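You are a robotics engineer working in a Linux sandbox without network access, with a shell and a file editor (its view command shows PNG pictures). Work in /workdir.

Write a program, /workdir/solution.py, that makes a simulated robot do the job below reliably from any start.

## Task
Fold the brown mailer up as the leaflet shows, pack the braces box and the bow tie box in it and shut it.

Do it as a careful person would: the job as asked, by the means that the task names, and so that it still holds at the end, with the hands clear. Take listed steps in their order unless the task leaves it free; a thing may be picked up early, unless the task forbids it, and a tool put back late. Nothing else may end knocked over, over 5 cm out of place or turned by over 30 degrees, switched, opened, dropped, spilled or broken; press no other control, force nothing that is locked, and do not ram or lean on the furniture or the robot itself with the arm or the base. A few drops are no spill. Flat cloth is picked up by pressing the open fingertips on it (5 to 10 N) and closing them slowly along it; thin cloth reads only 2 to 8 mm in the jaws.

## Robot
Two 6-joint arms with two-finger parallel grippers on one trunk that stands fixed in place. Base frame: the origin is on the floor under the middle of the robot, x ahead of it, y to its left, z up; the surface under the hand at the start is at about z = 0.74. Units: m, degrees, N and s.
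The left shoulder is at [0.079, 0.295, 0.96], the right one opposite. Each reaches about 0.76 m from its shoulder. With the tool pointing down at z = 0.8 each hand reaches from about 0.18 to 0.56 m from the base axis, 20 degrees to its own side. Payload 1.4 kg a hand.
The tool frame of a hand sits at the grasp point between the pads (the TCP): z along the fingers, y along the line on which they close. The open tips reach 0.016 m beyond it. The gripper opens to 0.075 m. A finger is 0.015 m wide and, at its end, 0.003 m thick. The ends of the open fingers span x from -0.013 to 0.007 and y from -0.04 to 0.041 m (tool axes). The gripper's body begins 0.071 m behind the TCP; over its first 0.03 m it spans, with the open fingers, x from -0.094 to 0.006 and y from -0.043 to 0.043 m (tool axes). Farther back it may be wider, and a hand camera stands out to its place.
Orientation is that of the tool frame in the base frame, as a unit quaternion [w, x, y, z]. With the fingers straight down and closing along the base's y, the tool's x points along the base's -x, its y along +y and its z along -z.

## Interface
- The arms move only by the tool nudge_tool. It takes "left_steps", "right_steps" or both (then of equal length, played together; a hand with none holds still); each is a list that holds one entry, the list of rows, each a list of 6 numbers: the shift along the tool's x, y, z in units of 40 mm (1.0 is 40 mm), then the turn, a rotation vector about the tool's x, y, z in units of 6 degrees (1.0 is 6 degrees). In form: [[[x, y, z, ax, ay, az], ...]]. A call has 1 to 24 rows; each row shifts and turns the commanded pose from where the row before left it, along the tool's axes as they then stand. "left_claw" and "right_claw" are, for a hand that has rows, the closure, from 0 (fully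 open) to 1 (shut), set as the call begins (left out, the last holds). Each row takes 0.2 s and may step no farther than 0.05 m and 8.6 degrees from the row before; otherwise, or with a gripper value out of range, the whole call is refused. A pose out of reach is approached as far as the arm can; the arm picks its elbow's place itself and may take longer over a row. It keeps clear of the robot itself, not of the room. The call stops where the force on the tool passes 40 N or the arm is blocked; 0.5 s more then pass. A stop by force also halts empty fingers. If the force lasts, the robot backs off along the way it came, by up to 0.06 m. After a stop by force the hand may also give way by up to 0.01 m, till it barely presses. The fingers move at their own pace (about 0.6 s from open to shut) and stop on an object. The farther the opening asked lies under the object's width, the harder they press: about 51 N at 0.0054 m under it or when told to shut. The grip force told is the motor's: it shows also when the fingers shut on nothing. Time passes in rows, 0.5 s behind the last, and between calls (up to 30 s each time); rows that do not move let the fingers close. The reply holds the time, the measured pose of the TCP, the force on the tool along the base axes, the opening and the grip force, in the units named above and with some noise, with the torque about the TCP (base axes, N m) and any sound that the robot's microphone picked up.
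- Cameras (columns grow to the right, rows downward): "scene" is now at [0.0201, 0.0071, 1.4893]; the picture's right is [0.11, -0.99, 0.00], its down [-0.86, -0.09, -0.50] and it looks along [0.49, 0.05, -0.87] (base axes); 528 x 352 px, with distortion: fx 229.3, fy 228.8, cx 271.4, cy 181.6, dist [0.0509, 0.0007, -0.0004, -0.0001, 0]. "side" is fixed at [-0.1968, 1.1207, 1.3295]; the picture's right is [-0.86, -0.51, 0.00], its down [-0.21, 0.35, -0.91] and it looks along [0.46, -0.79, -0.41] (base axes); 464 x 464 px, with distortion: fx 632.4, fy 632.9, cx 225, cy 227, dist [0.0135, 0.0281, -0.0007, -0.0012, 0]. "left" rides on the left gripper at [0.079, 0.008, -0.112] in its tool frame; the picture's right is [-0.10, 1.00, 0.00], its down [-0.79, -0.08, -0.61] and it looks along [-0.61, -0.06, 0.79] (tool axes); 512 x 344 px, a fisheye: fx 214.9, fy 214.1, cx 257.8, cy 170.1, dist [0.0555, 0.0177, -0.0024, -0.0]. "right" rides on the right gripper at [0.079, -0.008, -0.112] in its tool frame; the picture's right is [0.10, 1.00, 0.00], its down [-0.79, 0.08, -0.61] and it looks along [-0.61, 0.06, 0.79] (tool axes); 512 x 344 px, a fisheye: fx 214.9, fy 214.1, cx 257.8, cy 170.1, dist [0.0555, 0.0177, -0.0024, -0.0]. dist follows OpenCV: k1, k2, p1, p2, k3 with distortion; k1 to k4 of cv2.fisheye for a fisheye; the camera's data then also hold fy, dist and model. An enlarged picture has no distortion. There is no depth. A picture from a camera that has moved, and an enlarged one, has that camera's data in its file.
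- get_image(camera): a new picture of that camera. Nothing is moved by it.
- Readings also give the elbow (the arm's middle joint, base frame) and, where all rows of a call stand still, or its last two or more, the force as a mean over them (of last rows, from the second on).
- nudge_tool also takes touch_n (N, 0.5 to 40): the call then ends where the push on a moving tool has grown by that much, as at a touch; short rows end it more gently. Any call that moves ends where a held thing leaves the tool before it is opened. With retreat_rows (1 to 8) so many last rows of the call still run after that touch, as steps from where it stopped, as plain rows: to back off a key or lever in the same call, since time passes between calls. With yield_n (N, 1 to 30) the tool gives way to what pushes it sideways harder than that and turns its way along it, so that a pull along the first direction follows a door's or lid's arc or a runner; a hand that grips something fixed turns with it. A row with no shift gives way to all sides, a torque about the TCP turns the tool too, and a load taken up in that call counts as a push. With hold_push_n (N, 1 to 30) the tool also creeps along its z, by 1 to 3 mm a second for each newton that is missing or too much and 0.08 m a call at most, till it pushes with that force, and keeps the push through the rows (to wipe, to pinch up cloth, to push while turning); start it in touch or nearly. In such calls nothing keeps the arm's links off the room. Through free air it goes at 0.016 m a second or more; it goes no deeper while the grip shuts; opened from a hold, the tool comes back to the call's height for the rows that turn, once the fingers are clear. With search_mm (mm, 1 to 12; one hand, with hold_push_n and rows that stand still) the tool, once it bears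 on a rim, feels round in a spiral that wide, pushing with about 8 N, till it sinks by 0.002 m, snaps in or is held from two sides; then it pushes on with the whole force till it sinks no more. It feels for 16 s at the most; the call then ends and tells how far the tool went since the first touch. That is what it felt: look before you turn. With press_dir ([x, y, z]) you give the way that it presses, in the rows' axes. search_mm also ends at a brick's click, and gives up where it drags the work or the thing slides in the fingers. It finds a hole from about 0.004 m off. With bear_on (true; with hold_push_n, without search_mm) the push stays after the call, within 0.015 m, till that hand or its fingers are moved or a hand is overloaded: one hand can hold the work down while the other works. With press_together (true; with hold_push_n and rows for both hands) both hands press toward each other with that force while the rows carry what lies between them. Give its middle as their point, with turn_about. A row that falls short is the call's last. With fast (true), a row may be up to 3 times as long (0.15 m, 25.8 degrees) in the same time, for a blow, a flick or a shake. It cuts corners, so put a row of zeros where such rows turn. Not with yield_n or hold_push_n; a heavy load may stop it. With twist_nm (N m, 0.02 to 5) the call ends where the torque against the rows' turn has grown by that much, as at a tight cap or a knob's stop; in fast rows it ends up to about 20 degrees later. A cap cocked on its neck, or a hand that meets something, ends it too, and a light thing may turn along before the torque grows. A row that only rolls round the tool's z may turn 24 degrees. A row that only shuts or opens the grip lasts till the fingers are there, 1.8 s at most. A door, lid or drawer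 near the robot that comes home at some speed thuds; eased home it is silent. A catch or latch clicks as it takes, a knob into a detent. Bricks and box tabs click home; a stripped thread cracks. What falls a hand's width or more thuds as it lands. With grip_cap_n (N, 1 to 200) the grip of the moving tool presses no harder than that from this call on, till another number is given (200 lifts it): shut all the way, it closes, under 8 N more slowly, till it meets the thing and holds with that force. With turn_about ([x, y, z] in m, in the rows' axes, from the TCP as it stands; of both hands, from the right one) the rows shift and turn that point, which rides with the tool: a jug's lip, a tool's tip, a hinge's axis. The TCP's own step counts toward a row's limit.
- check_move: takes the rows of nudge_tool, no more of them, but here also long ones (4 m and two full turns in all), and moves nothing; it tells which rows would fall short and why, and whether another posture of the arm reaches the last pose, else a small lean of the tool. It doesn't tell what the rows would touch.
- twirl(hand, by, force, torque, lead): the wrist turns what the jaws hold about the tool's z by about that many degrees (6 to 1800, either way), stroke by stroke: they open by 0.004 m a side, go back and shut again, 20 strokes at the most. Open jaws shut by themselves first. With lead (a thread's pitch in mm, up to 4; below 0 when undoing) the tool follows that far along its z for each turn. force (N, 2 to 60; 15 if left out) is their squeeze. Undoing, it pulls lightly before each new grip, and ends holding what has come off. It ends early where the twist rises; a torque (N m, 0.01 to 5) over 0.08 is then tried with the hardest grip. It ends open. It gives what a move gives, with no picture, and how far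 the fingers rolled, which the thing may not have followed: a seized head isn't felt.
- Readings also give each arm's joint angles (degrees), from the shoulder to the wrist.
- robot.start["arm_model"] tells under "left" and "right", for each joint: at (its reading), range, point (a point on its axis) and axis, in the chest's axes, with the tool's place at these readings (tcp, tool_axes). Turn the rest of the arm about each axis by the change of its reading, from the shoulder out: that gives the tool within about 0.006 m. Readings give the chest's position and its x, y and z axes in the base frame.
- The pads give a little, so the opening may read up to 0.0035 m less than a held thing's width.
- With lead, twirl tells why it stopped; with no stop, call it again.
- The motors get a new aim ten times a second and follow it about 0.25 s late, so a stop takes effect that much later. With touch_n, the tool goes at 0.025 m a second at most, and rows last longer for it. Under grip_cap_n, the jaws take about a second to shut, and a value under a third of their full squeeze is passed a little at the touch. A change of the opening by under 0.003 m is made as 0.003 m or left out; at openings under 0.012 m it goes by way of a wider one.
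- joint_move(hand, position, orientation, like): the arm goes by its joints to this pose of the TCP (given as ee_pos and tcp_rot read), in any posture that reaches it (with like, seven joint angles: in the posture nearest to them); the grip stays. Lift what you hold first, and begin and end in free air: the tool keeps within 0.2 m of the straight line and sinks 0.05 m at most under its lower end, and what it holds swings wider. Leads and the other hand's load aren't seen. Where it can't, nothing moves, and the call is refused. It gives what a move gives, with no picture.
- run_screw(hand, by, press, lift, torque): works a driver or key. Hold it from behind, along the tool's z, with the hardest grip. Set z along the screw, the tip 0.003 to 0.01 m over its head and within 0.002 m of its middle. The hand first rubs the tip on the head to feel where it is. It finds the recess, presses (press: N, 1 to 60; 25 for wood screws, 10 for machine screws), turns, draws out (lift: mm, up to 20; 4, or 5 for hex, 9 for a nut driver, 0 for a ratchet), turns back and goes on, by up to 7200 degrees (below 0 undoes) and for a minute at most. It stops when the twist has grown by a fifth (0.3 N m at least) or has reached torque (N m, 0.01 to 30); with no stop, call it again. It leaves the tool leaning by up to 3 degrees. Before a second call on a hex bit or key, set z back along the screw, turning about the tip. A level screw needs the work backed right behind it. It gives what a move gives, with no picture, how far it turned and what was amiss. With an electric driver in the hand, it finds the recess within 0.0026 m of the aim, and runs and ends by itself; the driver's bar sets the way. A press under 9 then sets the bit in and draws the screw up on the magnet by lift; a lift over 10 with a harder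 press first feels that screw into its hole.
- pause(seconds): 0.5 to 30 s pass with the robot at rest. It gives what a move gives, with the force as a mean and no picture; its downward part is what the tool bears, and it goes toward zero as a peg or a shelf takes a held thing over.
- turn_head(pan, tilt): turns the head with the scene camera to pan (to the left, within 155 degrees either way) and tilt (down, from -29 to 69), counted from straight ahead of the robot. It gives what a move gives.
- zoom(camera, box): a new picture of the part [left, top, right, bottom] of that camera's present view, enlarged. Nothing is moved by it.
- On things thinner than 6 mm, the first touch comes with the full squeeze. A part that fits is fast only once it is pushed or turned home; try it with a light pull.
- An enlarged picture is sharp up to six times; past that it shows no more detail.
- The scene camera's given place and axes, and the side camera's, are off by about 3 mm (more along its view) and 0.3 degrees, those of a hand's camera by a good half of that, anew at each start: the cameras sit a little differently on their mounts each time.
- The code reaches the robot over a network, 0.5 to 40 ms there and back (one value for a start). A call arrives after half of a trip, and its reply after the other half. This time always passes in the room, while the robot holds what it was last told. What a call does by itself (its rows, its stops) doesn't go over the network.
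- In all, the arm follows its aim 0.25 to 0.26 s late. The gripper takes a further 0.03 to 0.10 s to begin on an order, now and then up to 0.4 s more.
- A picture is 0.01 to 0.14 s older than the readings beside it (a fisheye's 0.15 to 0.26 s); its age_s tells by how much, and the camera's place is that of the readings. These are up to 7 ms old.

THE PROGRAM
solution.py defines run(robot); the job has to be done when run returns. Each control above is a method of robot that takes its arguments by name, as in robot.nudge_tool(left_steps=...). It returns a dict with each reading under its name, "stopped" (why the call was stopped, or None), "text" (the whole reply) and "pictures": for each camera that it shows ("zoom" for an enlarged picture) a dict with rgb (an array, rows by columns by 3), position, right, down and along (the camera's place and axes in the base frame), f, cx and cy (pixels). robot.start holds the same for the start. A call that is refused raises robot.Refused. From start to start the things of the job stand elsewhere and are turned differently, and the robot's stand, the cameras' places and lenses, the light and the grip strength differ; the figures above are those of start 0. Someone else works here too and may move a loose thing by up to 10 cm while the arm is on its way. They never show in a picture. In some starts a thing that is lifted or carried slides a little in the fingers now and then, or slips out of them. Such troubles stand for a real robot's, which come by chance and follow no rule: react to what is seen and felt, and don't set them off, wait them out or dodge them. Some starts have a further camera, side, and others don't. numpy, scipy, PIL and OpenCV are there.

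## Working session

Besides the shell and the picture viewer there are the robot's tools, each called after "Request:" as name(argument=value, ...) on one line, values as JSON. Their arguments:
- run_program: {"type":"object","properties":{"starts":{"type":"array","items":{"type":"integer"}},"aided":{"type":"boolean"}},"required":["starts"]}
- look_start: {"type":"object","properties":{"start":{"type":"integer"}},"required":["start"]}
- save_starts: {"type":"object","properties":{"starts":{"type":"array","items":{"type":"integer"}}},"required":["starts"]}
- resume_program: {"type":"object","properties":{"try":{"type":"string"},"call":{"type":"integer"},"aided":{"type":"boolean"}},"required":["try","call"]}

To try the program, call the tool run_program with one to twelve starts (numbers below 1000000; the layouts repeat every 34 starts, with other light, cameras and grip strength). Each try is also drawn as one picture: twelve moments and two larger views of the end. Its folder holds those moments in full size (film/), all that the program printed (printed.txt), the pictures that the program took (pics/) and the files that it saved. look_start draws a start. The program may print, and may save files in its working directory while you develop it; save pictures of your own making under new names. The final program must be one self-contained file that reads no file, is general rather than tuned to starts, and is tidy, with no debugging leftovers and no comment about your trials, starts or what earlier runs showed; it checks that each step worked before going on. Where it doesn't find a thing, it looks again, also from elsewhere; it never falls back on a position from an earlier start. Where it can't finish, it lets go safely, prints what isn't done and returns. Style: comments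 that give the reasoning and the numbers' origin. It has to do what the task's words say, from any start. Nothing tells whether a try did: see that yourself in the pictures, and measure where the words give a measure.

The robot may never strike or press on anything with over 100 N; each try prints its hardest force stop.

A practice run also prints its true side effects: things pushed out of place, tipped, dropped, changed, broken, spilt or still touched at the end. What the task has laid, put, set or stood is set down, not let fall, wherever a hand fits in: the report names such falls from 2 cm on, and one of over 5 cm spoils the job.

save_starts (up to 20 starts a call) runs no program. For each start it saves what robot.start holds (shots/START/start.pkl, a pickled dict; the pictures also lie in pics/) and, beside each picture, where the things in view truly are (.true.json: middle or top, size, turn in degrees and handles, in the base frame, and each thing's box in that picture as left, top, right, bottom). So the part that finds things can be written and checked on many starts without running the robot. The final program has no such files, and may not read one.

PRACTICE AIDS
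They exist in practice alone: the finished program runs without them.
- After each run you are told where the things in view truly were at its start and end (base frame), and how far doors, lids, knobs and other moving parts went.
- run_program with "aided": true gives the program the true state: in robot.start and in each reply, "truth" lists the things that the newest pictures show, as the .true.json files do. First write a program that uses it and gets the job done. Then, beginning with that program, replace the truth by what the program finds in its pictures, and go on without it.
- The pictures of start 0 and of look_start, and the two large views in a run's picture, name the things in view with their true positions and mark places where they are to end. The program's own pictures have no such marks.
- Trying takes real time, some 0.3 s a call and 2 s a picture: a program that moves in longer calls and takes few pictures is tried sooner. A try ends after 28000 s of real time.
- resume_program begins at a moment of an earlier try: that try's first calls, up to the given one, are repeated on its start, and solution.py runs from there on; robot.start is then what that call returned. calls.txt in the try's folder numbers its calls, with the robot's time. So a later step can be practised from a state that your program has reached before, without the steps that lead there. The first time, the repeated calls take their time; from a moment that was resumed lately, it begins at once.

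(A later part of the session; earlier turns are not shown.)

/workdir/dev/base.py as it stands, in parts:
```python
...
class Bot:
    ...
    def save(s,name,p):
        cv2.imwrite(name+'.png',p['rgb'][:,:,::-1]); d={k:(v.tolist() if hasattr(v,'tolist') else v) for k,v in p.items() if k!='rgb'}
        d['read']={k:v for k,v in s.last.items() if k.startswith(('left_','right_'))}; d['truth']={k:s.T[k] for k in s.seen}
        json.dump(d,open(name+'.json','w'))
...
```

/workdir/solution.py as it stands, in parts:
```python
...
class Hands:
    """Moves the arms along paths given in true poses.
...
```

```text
truly, at the start (base frame, m): brown mailer middle [0.411, 0.033, 0.741], turned -51.0 degrees; braces box middle [0.394, -0.361, 0.749], turned 109.0 degrees; brown mailer inside top [0.414, 0.036, 0.743], turned -51.0 degrees; bow tie box middle [0.447, 0.335, 0.749], turned 75.0 degrees; brown mailer front wall middle [0.343, -0.021, 0.741], turned to 0.0 degrees (shut 90.0, open 0.0); brown mailer right front ear middle [0.416, -0.11, 0.741], turned to -0.0 degrees (shut 90.0, open 0.0); brown mailer left front ear middle [0.272, 0.069, 0.741], turned to -0.0 degrees (shut 90.0, open 0.0); brown mailer right outer wall middle [0.488, -0.064, 0.741], turned to -0.0 degrees (shut 90.0, open 0.0); brown mailer right wall top middle [0.51, -0.09, 0.741], turned to 0.0 degrees (shut 90.0, open 0.0); brown mailer right inner wall middle [0.53, -0.116, 0.741], turned to 0.0 degrees (shut 90.0, open 0.0); brown mailer left outer wall middle [0.333, 0.13, 0.741], turned to -0.0 degrees (shut 90.0, open 0.0); brown mailer back wall middle [0.479, 0.088, 0.741], turned to -0.0 degrees (shut 90.0, open 0.0); brown mailer left wall top middle [0.312, 0.156, 0.741],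 turned to 0.0 degrees (shut 90.0, open 0.0); brown mailer right back ear middle [0.549, -0.003, 0.741], turned to 0.0 degrees (shut 90.0, open 0.0); brown mailer left inner wall middle [0.291, 0.182, 0.741], turned to 0.0 degrees (shut 90.0, open 0.0); brown mailer left back ear middle [0.406, 0.176, 0.741], turned to 0.0 degrees (shut 90.0, open 0.0)
truly, at the end (base frame, m): brown mailer middle [0.376, -0.01, 0.741], turned -92.0 degrees; braces box middle [0.374, -0.015, 0.752], turned -93.0 degrees; brown mailer inside top [0.38, -0.01, 0.743], turned -92.0 degrees; bow tie box middle [0.374, -0.011, 0.77], turned -92.0 degrees; brown mailer right wall top middle [0.372, -0.1, 0.803], turned to 84.3 degrees (shut 90.0, open 0.0); brown mailer left wall top middle [0.38, 0.08, 0.802], turned to 93.0 degrees (shut 90.0, open 0.0); brown mailer right front ear middle [0.34, -0.099, 0.771], turned to 89.5 degrees (shut 90.0, open 0.0); brown mailer right outer wall middle [0.372, -0.104, 0.772], turned to 89.6 degrees (shut 90.0, open 0.0); brown mailer left front ear middle [0.348, 0.081, 0.771], turned to 89.5 degrees (shut 90.0, open 0.0); brown mailer left outer wall middle [0.38, 0.083, 0.772], turned to 89.6 degrees (shut 90.0, open 0.0); brown mailer right inner wall middle [0.372, -0.097, 0.773], turned to 95.0 degrees (shut 90.0, open 0.0); brown mailer right lid wing middle [0.373, -0.091, 0.778], turned to 93.8 degrees (shut 90.0, open 0.0); brown mailer left inner wall middle [0.38, 0.076, 0.772], turned to 86.3 degrees (shut 90.0, open 0.0); brown mailer left lid wing middle [0.38, 0.07, 0.778], turned to 93.9 degrees (shut 90.0, open 0.0); brown mailer right back ear middle [0.403, -0.102, 0.77], turned to 89.5 degrees (shut 90.0, open 0.0); brown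 mailer left back ear middle [0.411, 0.078, 0.77], turned to 89.5 degrees (shut 90.0, open 0.0)
truly, parts that move: brown mailer front wall turns from 90 (shut) to 0 (open) degrees: 0 at the start, 0 to 142.1 on the way, 89.2 at the end; brown mailer right front ear turns from 90 (shut) to 0 (open) degrees: -0 at the start, -16.2 to 147.5 on the way, 89.5 at the end; brown mailer left front ear turns from 90 (shut) to 0 (open) degrees: -0 at the start, -7.4 to 149.3 on the way, 89.5 at the end; brown mailer right outer wall turns from 90 (shut) to 0 (open) degrees: -0 at the start, -0.2 to 90.4 on the way, 89.6 at the end; brown mailer right wall top turns from 90 (shut) to 0 (open) degrees: 0 at the start, 0 to 93.7 on the way, 84.3 at the end; brown mailer right inner wall turns from 90 (shut) to 0 (open) degrees: 0 at the start, -1.9 to 109.6 on the way, 95 at the end; brown mailer left outer wall turns from 90 (shut) to 0 (open) degrees: -0 at the start, -0.1 to 90.4 on the way, 89.6 at the end; brown mailer back wall turns from 90 (shut) to 0 (open) degrees: -0 at the start, -0.3 to 153.8 on the way, 91.2 at the end
The mailer is folded, packed and shut.

start 116: the program ran to its end; ended at 999 s after 659 calls; force stops 0; side effects: none; picture: runs/134_start116/film.png
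truly, at the start (base frame, m): brown mailer middle [0.467, -0.06, 0.741], turned -78.0 degrees; braces box middle [0.462, -0.351, 0.749], turned 73.0 degrees; brown mailer inside top [0.471, -0.059, 0.743], turned -78.0 degrees; bow tie box middle [0.512, 0.343, 0.749], turned 11.0 degrees; brown mailer right inner wall middle [0.507, -0.247, 0.741], turned to 0.0 degrees (shut 90.0, open 0.0); brown mailer right front ear middle [0.408, -0.19, 0.741], turned to -0.0 degrees (shut 90.0, open 0.0); brown mailer right wall top middle [0.5, -0.214, 0.741], turned to 0.0 degrees (shut 90.0, open 0.0); brown mailer left inner wall middle [0.428, 0.127, 0.741], turned to 0.0 degrees (shut 90.0, open 0.0)
truly, at the end (base frame, m): brown mailer middle [0.385, 0.004, 0.741], turned -91.0 degrees; braces box middle [0.384, 0.002, 0.752], turned 89.0 degrees; brown mailer inside top [0.389, 0.004, 0.743], turned -91.0 degrees; bow tie box middle [0.383, 0.006, 0.77], turned -91.0 degrees; brown mailer left wall top middle [0.386, 0.094, 0.803], turned to 89.8 degrees (shut 90.0, open 0.0); brown mailer right wall top middle [0.383, -0.086, 0.803], turned to 88.5 degrees (shut 90.0, open 0.0); brown mailer left front ear middle [0.354, 0.095, 0.771], turned to 89.5 degrees (shut 90.0, open 0.0); brown mailer left outer wall middle [0.386, 0.098, 0.772], turned to 89.5 degrees (shut 90.0, open 0.0); brown mailer right front ear middle [0.351, -0.085, 0.771], turned to 89.5 degrees (shut 90.0, open 0.0); brown mailer left inner wall middle [0.386, 0.091, 0.773], turned to 89.6 degrees (shut 90.0, open 0.0); brown mailer right outer wall middle [0.383, -0.089, 0.772], turned to 89.5 degrees (shut 90.0, open 0.0); brown mailer left lid wing middle [0.387, 0.085, 0.778], turned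 to 94.1 degrees (shut 90.0, open 0.0); brown mailer right inner wall middle [0.383, -0.082, 0.773], turned to 90.8 degrees (shut 90.0, open 0.0); brown mailer left back ear middle [0.417, 0.094, 0.77], turned to 89.5 degrees (shut 90.0, open 0.0); brown mailer right lid wing middle [0.384, -0.077, 0.778], turned to 92.8 degrees (shut 90.0, open 0.0); brown mailer right back ear middle [0.414, -0.086, 0.77], turned to 89.5 degrees (shut 90.0, open 0.0)
truly, parts that move: brown mailer right inner wall turns from 90 (shut) to 0 (open) degrees: 0 at the start, -2.3 to 109.6 on the way, 90.8 at the end; brown mailer right front ear turns from 90 (shut) to 0 (open) degrees: -0 at the start, -20.3 to 151 on the way, 89.5 at the end; brown mailer right wall top turns from 90 (shut) to 0 (open) degrees: 0 at the start, 0 to 98.4 on the way, 88.5 at the end; brown mailer left inner wall turns from 90 (shut) to 0 (open) degrees: 0 at the start, -0.1 to 109.3 on the way, 89.6 at the end; brown mailer right outer wall turns from 90 (shut) to 0 (open) degrees: -0 at the start, -0.2 to 90.4 on the way, 89.5 at the end; brown mailer back wall turns from 90 (shut) to 0 (open) degrees: -0 at the start, -0.2 to 153.3 on the way, 91.2 at the end; brown mailer front wall turns from 90 (shut) to 0 (open) degrees: 0 at the start, 0 to 143.7 on the way, 89.2 at the end; brown mailer left outer wall turns from 90 (shut) to 0 (open) degrees: -0 at the start, -0.1 to 90.4 on the way, 89.5 at the end
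The mailer is folded, packed and shut.
```

```bash
cd /workdir && for d in runs/134_start*; do echo "$d: $(head -c 300 $d/printed.txt)"; done
```

```text
runs/134_start107: The mailer is folded, packed and shut.
runs/134_start108: The mailer is folded, packed and shut.
runs/134_start109: The mailer is folded, packed and shut.
runs/134_start110: The mailer is folded, packed and shut.
runs/134_start111: The mailer is folded, packed and shut.
runs/134_start112: The mailer is folded, packed and shut.
runs/134_start113: The mailer is folded, packed and shut.
runs/134_start114: The mailer is folded, packed and shut.
runs/134_start115: The mailer is folded, packed and shut.
runs/134_start116: The mailer is folded, packed and shut.
```

```bash
cd /workdir && cmp solution.py cand_134.py && echo same && wc -l solution.py && ls runs | grep ^134 && grep -n -i -E "stop|force" runs/134_start111/calls.txt | head -30; cat runs/134_start111/printed.txt
```

```text
same
1902 solution.py
134_start107
134_start108
134_start109
134_start110
134_start111
134_start112
134_start113
134_start114
134_start115
134_start116
The mailer is folded, packed and shut.
```

View /workdir/runs/134_start111/film.png

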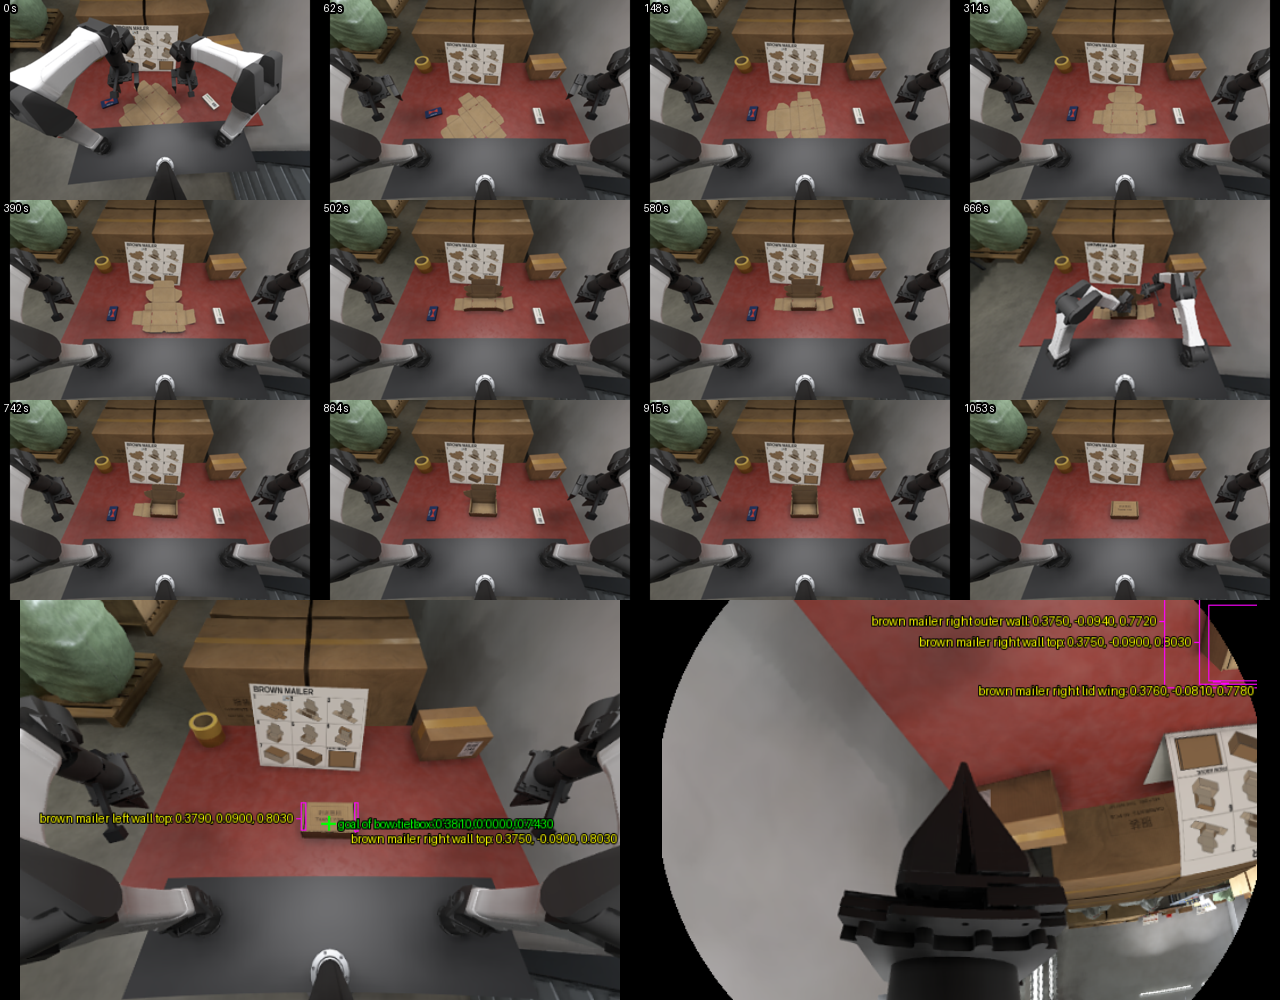

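```bash
cd /workdir && ls runs/134_start111; head -c 1500 runs/134_start111/calls.txt; echo; wc -l runs/134_start1*/calls.txt; ls runs/134_start111/pics | wc -l; for s in 107 108 109 110 111 112 113 114 115 116; do tail -n 1 runs/134_start$s/calls.txt | cut -c1-160; done
```

```text
calls.txt
film
film.png
pics
printed.txt
solution.py
1 1.4 s joint_move
2 2.8 s joint_move
3 3.9 s turn_head
4 3.9 s get_image
5 3.9 s get_image
6 4.2 s get_image
7 4.2 s get_image
8 4.3 s zoom
9 6.9 s joint_move
10 7.9 s pause
11 7.9 s get_image
12 8.9 s joint_move
13 9.9 s pause
14 9.9 s get_image
15 10.9 s joint_move
16 11.9 s pause
17 11.9 s get_image
18 13.0 s joint_move
19 14.0 s pause
20 14.0 s get_image
21 15.0 s joint_move
22 16.0 s pause
23 16.0 s get_image
24 17.4 s joint_move
25 18.4 s pause
26 18.4 s get_image
27 20.0 s joint_move
28 21.0 s pause
29 21.0 s get_image
30 22.2 s joint_move
31 23.2 s pause
32 23.2 s get_image
33 24.5 s joint_move
34 26.4 s joint_move
35 27.4 s pause
36 27.4 s get_image
37 28.5 s joint_move
38 29.5 s pause
39 29.5 s get_image
40 30.8 s joint_move
41 31.8 s pause
42 31.8 s get_image
43 33.0 s joint_move
44 34.0 s pause
45 34.0 s get_image
46 35.2 s joint_move
47 36.2 s pause
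48 36.2 s get_image
49 37.3 s joint_move
50 38.3 s pause
51 38.4 s get_image
52 39.6 s joint_move
53 40.6 s pause
54 40.6 s get_image
55 41.7 s joint_move
56 42.8 s pause
57 42.8 s get_image
58 44.1 s joint_move
59 44.1 s get_image
60 44.4 s zoom
61 46.1 s joint_move
62 46.8 s joint_move
63 46.8 s get_image
64 48.3 s joint_move
65 49.0 s nudge_tool
66 50.0 s pause
67 50.0 s get_image
68 51.2 s nudge_tool
69 52.7 s nudge_tool
70 55.0 s nudge_tool
71 56.0 s pause
72 56.0 s get_image
73 57.8 s nudge_tool
74 58.9 s nudge_tool
75 59.6 s nudge_tool
76 60.9 s nudge_tool
77 61.9 s joint_move
78 61.9 s get_image
79 62.0 s get
   634 runs/134_start107/calls.txt
   635 runs/134_start108/calls.txt
   610 runs/134_start109/calls.txt
   623 runs/134_start110/calls.txt
   707 runs/134_start111/calls.txt
   632 runs/134_start112/calls.txt
   634 runs/134_start113/calls.txt
   631 runs/134_start114/calls.txt
   628 runs/134_start115/calls.txt
   659 runs/134_start116/calls.txt
  6393 total
260
634 978.2 s zoom
635 964.2 s zoom
610 940.7 s zoom
623 956.4 s zoom
707 1052.9 s zoom
632 969.7 s zoom
634 961.3 s zoom
631 961.0 s zoom
628 960.7 s zoom
659 998.7 s zoom
```

View /workdir/runs/134_start114/film.png

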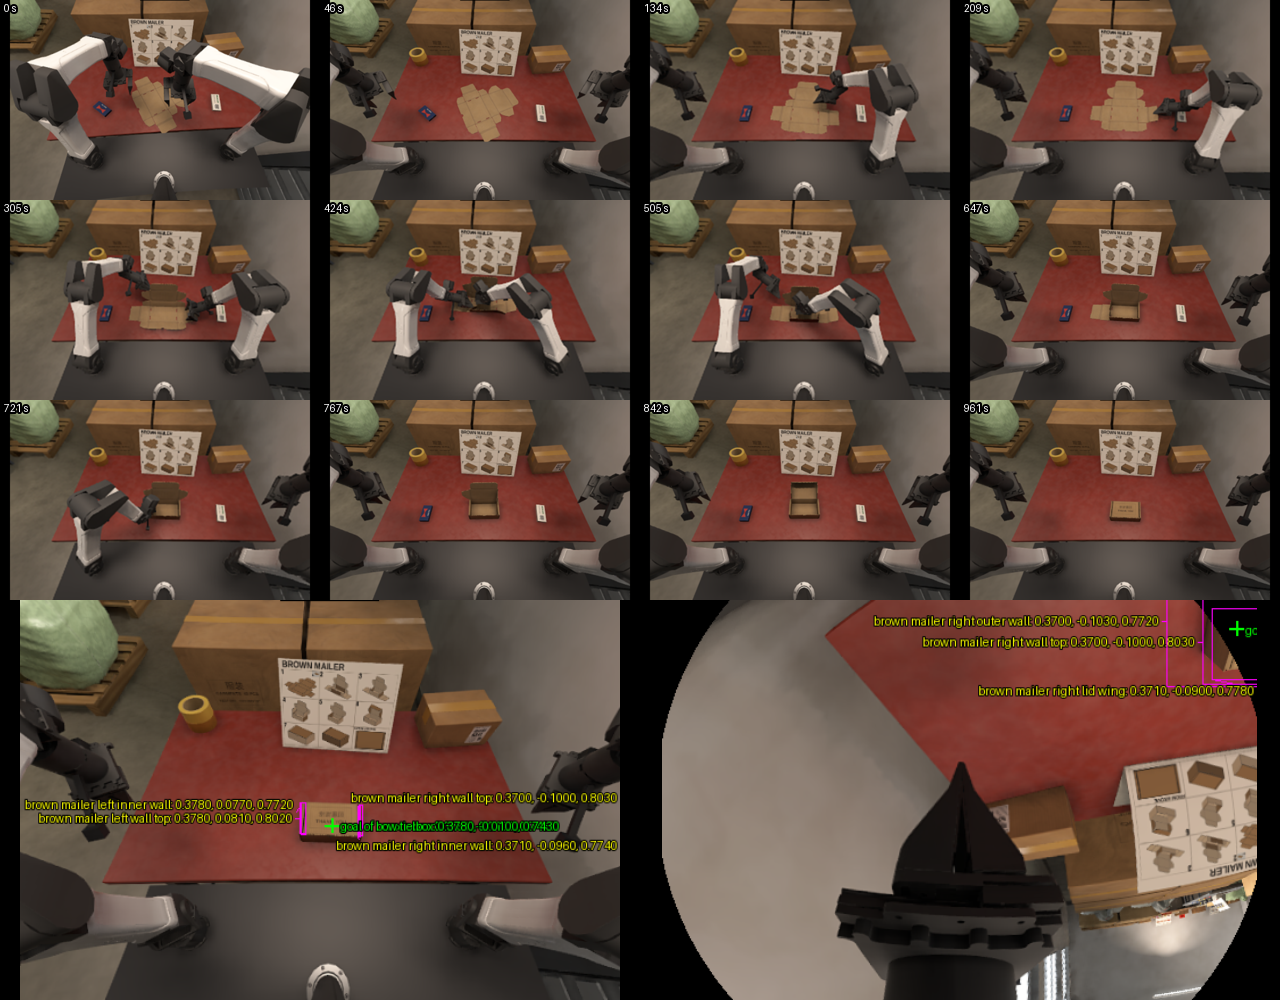

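View /workdir/runs/134_start109/film.png

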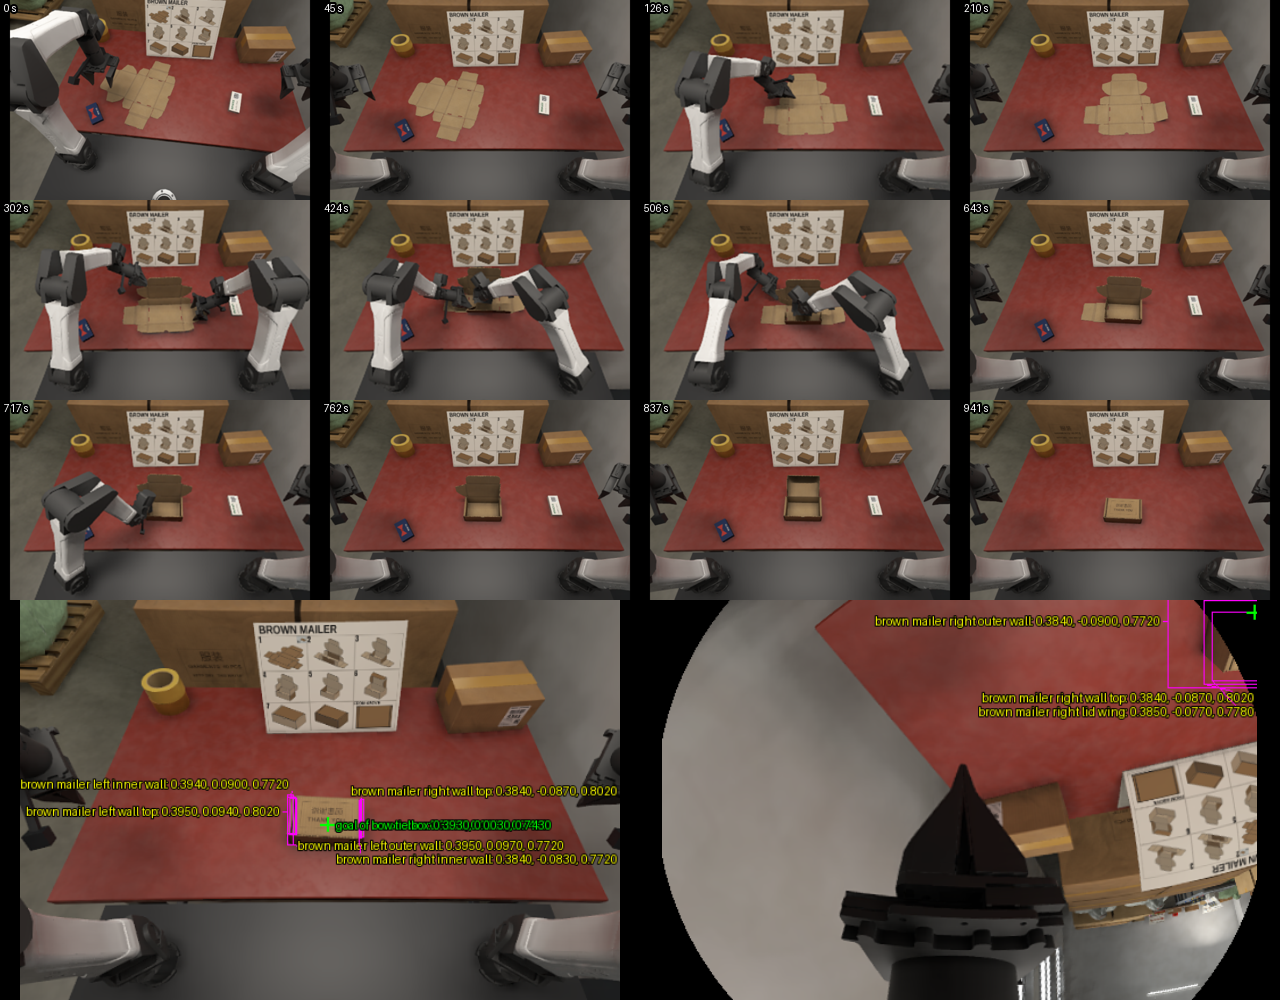

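```bash
cd /workdir && python3 - <<'E'
import glob
from PIL import Image, ImageDraw
ims=[]
for s in range(107,117):
    f=sorted(glob.glob(f'runs/134_start{s}/pics/*zoom*.png'))[-1]
    im=Image.open(f).convert('RGB'); im.thumbnail((380,300)); ImageDraw.Draw(im).text((4,4),str(s),fill=(255,255,0)); ims.append(im)
w=max(i.width for i in ims);h=max(i.height for i in ims)
M=Image.new('RGB',(w*4,h*3))
for k,i in enumerate(ims): M.paste(i,((k%4)*w,(k//4)*h))
M.save('dev/final_134.png'); print(M.size)
E
cat dev/full_stub.py | head -60; grep -n "^def \|^class \|    def " solution.py
```

```text
(1520, 765)
import sys; sys.path[:0]=['/workdir/dev']
from harness import *
def run(robot): drive(robot,tries=4)
33:def vec(*v):
37:def unit(v):
42:def cos(a):
46:def sin(a):
50:def ramp(value, zero, one):
55:def rot(v):
60:def rotvec(R):
64:def square_up(M):
70:def axes(z, x):
77:def wrap(a):
81:class Pose:
84:    def __init__(self, p=(0, 0, 0), R=np.eye(3)):
87:    def __mul__(self, other):
92:    def inv(self):
95:    def shifted(self, d):
98:    def towards(self, other, t):
102:    def yaw(self):
106:def on_table(x, y, yaw):
110:def turn_about(point, v):
141:def build_panels():
160:def panel_poses(folds):
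168:def on_panel(panel, point, folds):
173:def slab(outline, thickness):
185:def mailer_shape(folds):
196:def goods_shape(name):
213:class Arm:
216:    def __init__(self, name, start):
226:    def chain(self, q):
235:    def solve(self, pose, q, rounds=40):
247:    def weight_torque(self, q):
254:    def bend(self, torque, error):
257:    def mount(self, error):
260:    def true_pose(self, q, error=None, torque=None):
265:    def joints_for(self, pose, q):
270:    def margin(self, q):
273:    def limited(self, q):
281:    def first_guess(self, pose):
286:    def ease(self, pose):
295:    def give(self, q, force):
300:    def read(self, reply):
310:    def pose(self):
314:class Stopped(Exception):
318:class Hands:
325:    def __init__(self, robot):
332:    def forget_aim(self, arm):
335:    def call(self, name, **arguments):
347:    def jump(self, hand, pose):
361:    def rows(self, paths, step, turn):
387:    def move(self, paths, step=25, turn=7, gaps=None, carrying=False, restarts=4, **options):
440:def blur(image, width):
444:class Camera:
447:    def __init__(self, picture):
468:    def project(self, points, pose=None):
486:    def inside(self, uv, border=4):
489:    def sample(self, image, uv):
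492:    def cover(self, shape, pose):
500:    def plan(self, image, height):
505:    def search(self, name, shape, near=None):
528:    def fit(self, name, shape, guesses, place=on_table):
534:        def cost(x):
544:def descend(cost, x, steps):
551:class MailerFit:
558:    def __init__(self, cam, near, far):
576:    def faces(self, folds, pose):
600:    def cost(self, folds, pose):
608:    def shifted(self, folds, pose):
616:    def measure(self, folds, pose, ranges):
621:        def angles(x):
624:        def cost(x):
651:def outline_samples(spacing=4):
664:def find_rim(cam, uv, normal, reach):
689:def nudged(pose, x):
694:def locate_camera(cam, guess):
713:        def misfit(x):
725:class Sight:
728:    def __init__(self, arm, picture):
733:    def camera_pose(self, error):
737:    def match(self, blank):
753:    def misfit(self, error, blank):
758:def calibrate(arms, series):
765:    def unpack(x):
769:    def misfit(x):
808:def plan_cells(points):
813:class Job:
816:    def __init__(self, robot):
826:    def go(self, hand, *ways, gap=None, **options):
829:    def wait(self, seconds):
832:    def rest(self, *hands):
837:    def leaning(self, hand, tip, lean):
843:    def way(self, hand, point, tilt=0, lean=0, yaw=0, roll=0, push=(0, 0, 0), finger=0):
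857:    def staging(self, hand, pose, back, up, out):
863:    def approach(self, hand, way, gap=0, back=50, up=60, out=0):
871:    def withdraw(self, hand, back=50, up=60, out=0):
879:    def scene(self, around=None, radius=0):
891:    def hand_view(self, hand):
895:    def look_ahead(self):
899:    def glances(self):
910:    def locate(self, name, shape):
926:    def find_blank(self):
930:    def find_goods(self, name):
933:    def track(self, *creases):
941:    def survey(self):
958:    def lies_at(self, goal, distance=12, angle=4):
964:    def viewpoints(self, arm, count):
989:    def calibrate(self):
1018:    def slide(self, strokes, R=None):
1024:        def way(hand, point, lift=0, push=(0, 0, 0)):
1039:    def can_slide(self, hand, points):
1049:    def blank_strokes(self, goal):
1076:    def work_place(self, most=420):
1083:    def place_blank(self):
1093:    def drag(self, name):
1106:    def plan_carry(self, name, routes, turns=(0, 180)):
1134:    def holds(self, hand, name):
1138:    def holds_middle(self, hand, name):
1147:    def sighted_below(self, hand, name):
1156:    def grasp(self, hand, name, pose):
1163:    def pick(self, name, routes):
1192:    def carry(self, hand, name, *ways, **options):
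1196:    def lower(self, hand, name):
1202:    def parking_spots(self, name):
1217:        def clearance(pose):
1229:    def park(self, name):
1247:    def keep_clear(self):
1257:class Folder(Job):
1266:    def hold(self, hand, point, tilt, lean, roll=92, gap=0, force=28, height=CARD):
1271:        def way(z, force=0):
1277:    def release(self, hand):
1281:    def finger_place(self, hand, finger=0):
1286:    def pinches(self, hand):
1290:    def on_side_wall(self, hand, height=21, force=0, y=0, lean=33):
1294:    def grip_side(self, hand, height=42, lean=48):
1302:    def let_go_wall(self, hand):
1310:    def on_flap(self, hand, outer, bend, depth=28, lean=15, y=0):
1319:    def scoop_side(self, hand):
1327:        def edge(out, z, tilt=8, push=0, down=0):
1342:    def pinch_side(self, hand, **grip):
1359:    def let_go_side(self, hand):
1366:    def cock_side(self, hand):
1384:    def shift(self, hand, grip, goal):
1390:    def bring(self, goal):
1407:    def start_wall(self, wall):
1416:        def tipped(*angles):
1430:    def fold_back(self):
1437:        def behind(angle, force=0, out=0, radius=None):
1457:    def fold_front(self):
1459:        def behind(angle, force=0, radius=46):
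1477:    def fold_ear(self, hand, wall):
1487:        def behind(angle, force=0, out=0):
1500:    def straighten(self, wall):
1504:        def behind(angle, out=0, force=0):
1514:    def turn_ear(self, hand, wall):
1522:    def square_wall(self, wall):
1529:    def raise_side(self, hand):
1545:    def roll_side(self, hand):
1552:        def spot(outer, bend, radius, off=0):
1558:        def over(outer, bend, radius, gap, off=0, force=0):
1573:    def lock_side(self, hand):
1581:        def astride(gap, height=26, force=0):
1584:        def press():
1616:    def fold_side(self, hand):
1623:    def fold_wing(self, hand):
1629:        def behind(angle, force=0, out=0, gap=60):
1647:    def fold_tuck(self):
1653:        def pinch(lid, tuck):
1677:class Packer(Folder):
1678:    def at_mailer(self, name):
1683:        def lying(x, y, yaw, tilt):
1694:    def is_packed(self, name):
1699:    def pick_again(self, name, routes):
1712:    def pack(self, name):
1740:    def fork(self, lid, radius, gap=75, lean=14, push=(0, 0, 0)):
1752:    def close_lid(self):
1786:    def is_shut(self):
1799:    def clear_hands(self):
1819:    def insist(self, step, *arguments):
1829:    def achieve(self, done, place, creases, step, *arguments):
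1846:    def bend(self, crease, least, place, others, step, *arguments):
1854:    def steps(self):
1890:def run(robot):
```

View /workdir/dev/final_134.png

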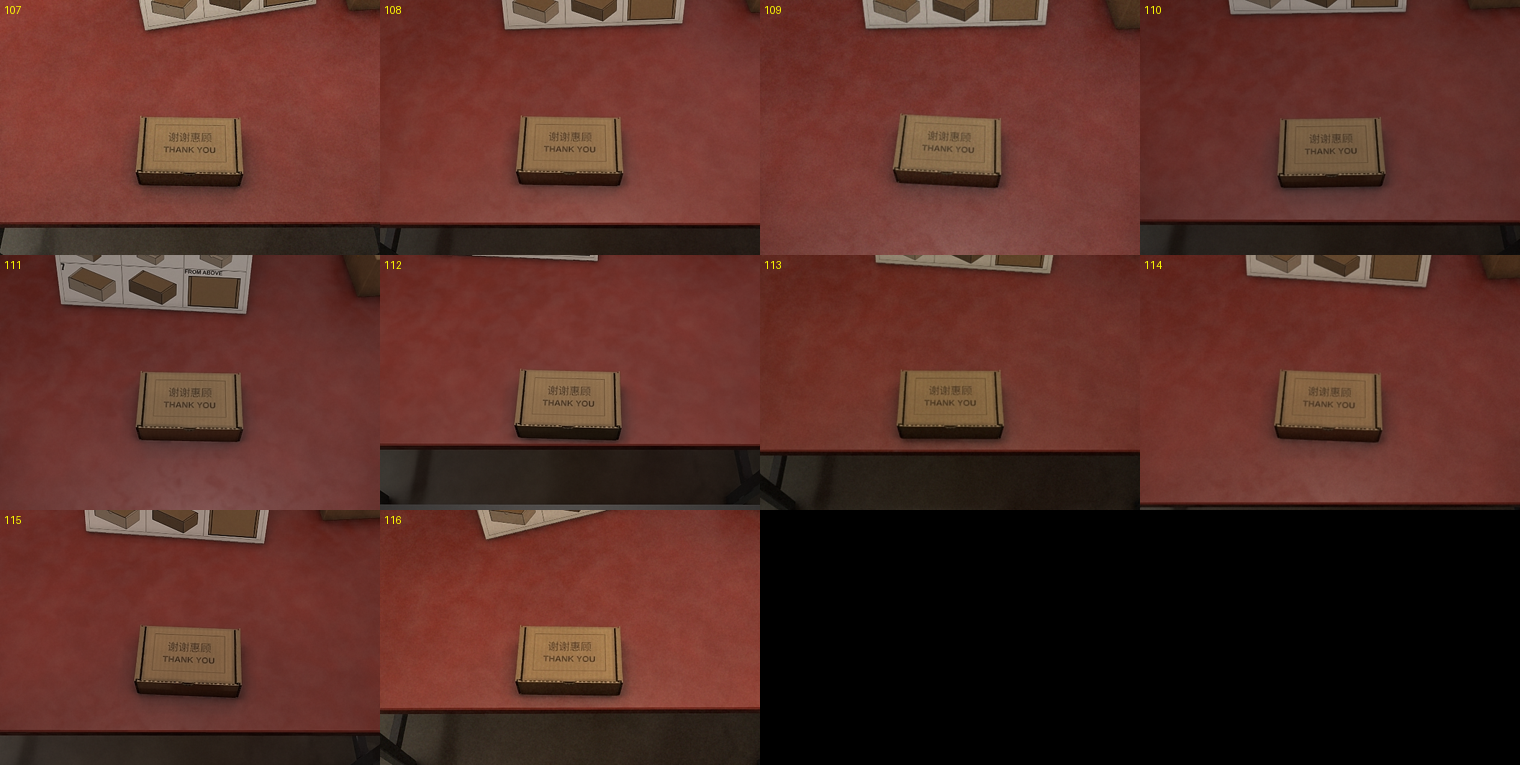

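```bash
cd /workdir && sed -n 314,437p cand_134.py && sed -n 1018,1092p cand_134.py && cp cand_134.py solution.py && cat >> solution.py <<'E'


_call = Hands.call
def _logged(self, name, **arguments):
    import traceback
    reply = _call(self, name, **arguments)
    if reply and reply.get("stopped"):
        where = ">".join(f.name for f in traceback.extract_stack()[-9:-1] if f.name not in ("run", "steps", "insist", "go", "move"))
        print(round(reply["time"]), where, "|", str(reply["stopped"])[:70], [[round(x) for x in reply[h + "_ft_force"]] for h in ("left", "right")], [[round(x, 3) for x in reply[h + "_ee_pos"]] for h in ("left", "right")])
    return reply
Hands.call = _logged
E
```

```text
class Stopped(Exception):
    """A move or a step could not be carried through."""


class Hands:
    """Moves the arms along paths given in true poses.

    The force readings carry up to 15 N of friction, far more than folding takes. So forces are not regulated but
    set, by leading the command. Each arm keeps its aim (the true pose wanted), its push and the command that gives both.
    """

    def __init__(self, robot):
        self.robot, self.clicks = robot, 0
        self.arms = {h: Arm(h, robot.start) for h in HANDS}
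        for arm in self.arms.values():
            arm.read(robot.start)
            self.forget_aim(arm)

    def forget_aim(self, arm):
        arm.command, arm.aim, arm.aim_q, arm.push = arm.reading, arm.pose, arm.q, np.zeros(3)

    def call(self, name, **arguments):
        """Calls the robot, takes its readings and counts the clicks heard."""
        try:
            reply = getattr(self.robot, name)(**arguments)
        except self.robot.Refused as refusal:
            raise Stopped(f"{name} was refused: {refusal}") from None
        self.clicks += len(re.findall(r"\bclick\b", "".join(re.findall("heard:.*", reply["text"]))))
        if "left_ee_pos" in reply:
            for arm in self.arms.values():
                arm.read(reply)
        return reply

    def jump(self, hand, pose):
        """A move by the joints, for long ways through free air."""
        arm = self.arms[hand]
        q = arm.limited(arm.joints_for(pose, arm.first_guess(pose))[0])
        command = arm.chain(q)[0]
        x, y, z, w = Rotation.from_matrix(command.R).as_quat()
        reply = self.call("joint_move", hand=hand, position=(command.p / 1000).tolist(), orientation=[w, x, y, z],
                          like=np.insert(q, 2, 0).tolist())
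        if reply["stopped"]:
            for arm in self.arms.values():
                self.forget_aim(arm)
            raise Stopped(reply["stopped"])
        arm.command, arm.aim, arm.aim_q, arm.push = command, pose, q, np.zeros(3)

    def rows(self, paths, step, turn):
        """For each hand the steps through its waypoints, as (command, pose, joint angles, push, waypoint's number).

        The finger ends go in straight lines. A row changes the push by 3 N at most, which keeps the lead's share of it small.
        """
        rows = {h: [] for h in paths}
        last = {h: (self.arms[h].aim, self.arms[h].push) for h in paths}
        q = {h: self.arms[h].aim_q for h in paths}
        for i, goals in enumerate(zip(*paths.values())):
            goal = dict(zip(paths, goals))
            n = max(max(np.linalg.norm(goal[h][0].p - last[h][0].p) / step,
                        np.linalg.norm(rotvec(last[h][0].R.T @ goal[h][0].R)) / turn,
                        np.linalg.norm(goal[h][1] - last[h][1]) / 3, 1) for h in paths)
            n = int(np.ceil(n - 1e-6))
            for h in paths:
                arm, shift = self.arms[h], Pose(TIP)
                for t in np.arange(1, n + 1) / n:
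                    pose = (last[h][0] * shift).towards(goal[h][0] * shift, t) * shift.inv()
                    push = (1 - t) * last[h][1] + t * np.asarray(goal[h][1], float)
                    q[h], miss = arm.joints_for(pose, q[h])
                    if miss > 1 or arm.margin(q[h]) < -9:  # a slant that is off by more would spoil the work
                        raise Stopped(f"the {h} hand cannot reach there")
                    rows[h].append((arm.chain(arm.limited(q[h]) + arm.give(q[h], push))[0], pose, q[h], push, i))
            last = goal
        return rows

    def move(self, paths, step=25, turn=7, gaps=None, carrying=False, restarts=4, **options):
        """Follows, for each hand, a list of poses or of (pose, force); the hands pass their n-th entries together.

        step and turn are the most per row (the robot allows 50 mm and 8.6 degrees), gaps the openings of the jaws.
        """
        paths = {h: [w if isinstance(w, tuple) else (w, np.zeros(3)) for w in (p if isinstance(p, list) else [p])]
                 for h, p in paths.items()}
        rows = self.rows(paths, step, turn)
        numbers = [row[-1] for row in next(iter(rows.values()))]
        for first in range(0, len(numbers), 24):  # a call takes 24 rows, in units of 40 mm and 6 degrees
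            arguments = dict(options)
            for h in paths:
                arm, steps = self.arms[h], []
                for command, arm.aim, arm.aim_q, arm.push, _ in rows[h][first:first + 24]:
                    d = arm.command.inv() * command
                    steps.append(np.r_[d.p / 40, rotvec(d.R) / 6].tolist())
                    arm.command = command
                arguments[h + "_steps"] = [steps]
                if gaps and h in gaps:
                    arguments[h + "_claw"] = float(np.clip(1 - gaps[h] / 75, 0, 1))
            reply = self.call("nudge_tool", **arguments)
            stop = reply["stopped"]
            if not stop:
                continue
            # A stop drops the commands of both hands to where they are, so one that is down holding the work must
            # press anew, a fifth more gently if its own force was the cause.
            holder = {h: (arm.aim, arm.push * (0.8 if f"({h} hand): the force" in stop else 1))
                      for h, arm in self.arms.items() if h not in paths and arm.aim * TIP @ UP < TABLE + 200}
            for arm in self.arms.values():
                self.forget_aim(arm)
            if holder and restarts:
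                self.move(holder, step, restarts=0)
            # Card that springs off the fingers counts as a lost load; that and a stop for the holder's sake do no harm.
            harmless = "held thing left" in stop or any(f"({h} hand)" in stop for h in holder)
            row = re.search(r"row (\d+)", stop)
            if carrying or "touch_n" in options and not harmless:
                break
            if not (harmless and row):
                raise Stopped(stop)
            if not restarts:
                break
            done = numbers[min(first + int(row[1]), len(numbers)) - 1]
            return self.move({h: p[done:] for h, p in paths.items()}, step, turn, gaps, False, restarts - 1, **options)
        return reply


# ---------------------------------------------------------------- Seeing

# The plan view of the table in which things are sought: cells of 4 mm, about a pixel of the head's camera.
GRID = 4
PLAN = np.stack(np.meshgrid(np.arange(100., 900, GRID), np.arange(-800., 800, GRID), indexing="ij"), -1)
    def slide(self, strokes, R=None):
        """Presses each hand's finger ends on the first of its points and draws them through the others.

        Card grips the fingers no better than it grips the table (both about 0.45), so it follows them only by some
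        70 percent, and pressing harder than 6 N merely jams the tool. This leans toward its shoulder unless R is given.
        """
        def way(hand, point, lift=0, push=(0, 0, 0)):
            tip, reach = point + lift * UP, np.linalg.norm((point - self.arms[hand].points[0])[:2])
            lean = np.interp(reach, (510, 620, 650), (25, 45, 50))  # the farther off, the more, to keep the elbow bent
            return self.leaning(hand, tip, lean) if R is None else Pose(tip - R @ TIP, R), vec(*push)

        for hand, points in strokes.items():
            self.hands.jump(hand, way(hand, points[0], 110)[0])
        self.hands.move({h: way(h, p[0], 12) for h, p in strokes.items()}, gaps=dict.fromkeys(strokes, 0))
        with suppress(Stopped):  # a jam only ends the stroke early
            self.hands.move({h: [way(h, p[0]), way(h, p[0], 0, -6 * UP)]
                             + [way(h, b, 0, 6 * (0.45 * unit(b - a + 1e-6) - UP)) for a, b in zip(p, p[1:])]
                             for h, p in strokes.items()}, step=10)
        self.hands.move({h: [self.arms[h].pose.shifted(z * UP) for z in (15, 110)] for h in strokes}, step=40)
        self.rest(*strokes)

    def can_slide(self, hand, points):
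        """Which of these paths (paths by points by 3) a hand can follow with its tool leaning by 25 degrees.

        The camera then trails the fingers by 150 mm and must clear the robot's plate; the fingers must be over the table.
        """
        away = (points - self.arms[hand].points[0])[..., :2]
        reach = np.linalg.norm(away, axis=-1)
        camera_x = points[..., 0] - 150 * away[..., 0] / reach
        return ((reach > 240) & (reach < 535) & (camera_x > 185) & (points[..., 0] > self.near + 15)).all(-1)

    def blank_strokes(self, goal):
        """The two fingers' paths that bring the blank farthest toward the goal, or one finger's where two cannot reach.

        A stroke may overshoot by a third, as the card lags by that much. Fingers far apart turn the blank best, and
        the grippers need 150 mm between them.
        """
        spots = np.array([(s * x, y, CARD) for x, y in FINGER_SPOTS for s in (1, -1)])
        here, there = self.box * BALANCE, goal * BALANCE
        best = 0, None
        for share in (1.35, 1, 0.7, 0.5, 0.35, 0.2):
            paths = np.stack([here.towards(there, t) * BALANCE.inv() * spots for t in np.linspace(0, share, 7)], 1)
            left, right = paths[self.can_slide("left", paths)], paths[self.can_slide("right", paths)]
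            apart = left[:, None] - right
            span = np.linalg.norm(apart[:, :, 0], axis=-1)
            score = share * np.minimum(span, 330) * (apart[..., 1].min(-1) > 150)
            if score.size and score.max() > best[0]:
                i, j = np.unravel_index(score.argmax(), score.shape)
                best = score.max(), {"left": left[i], "right": right[j]}
        if best[1]:
            return best[1]
        paths = np.stack([here.shifted(t * (there.p - here.p)) * BALANCE.inv() * spots for t in np.linspace(0, 1, 4)], 1)
        for hand in HANDS:
            usable = paths[self.can_slide(hand, paths)]
            if len(usable):
                return {hand: min(usable, key=lambda path: np.linalg.norm(path[0] - here.p))}
        raise Stopped("the blank lies out of reach")

    def work_place(self, most=420):
        """The flat blank's place: its front wall (117 mm) on the table, its tuck flap (280 mm) short of the leaflet.

        The arms can work on it from 330 to 420 mm ahead.
        """
        return on_table(np.clip(min(max(self.near + 115, AHEAD["back"]), self.far - 292), 330, most), 0, -90)

    def place_blank(self):
        """Slides the blank until it lies within 22 mm and 8 degrees of its place, from where a side flap can be taken."""
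        goal = self.work_place()
        for _ in range(16):
            if self.lies_at(goal, 22, 8):
                return
            self.slide(self.blank_strokes(goal))
            self.find_blank()
        raise Stopped("the blank could not be slid to the working place")
```

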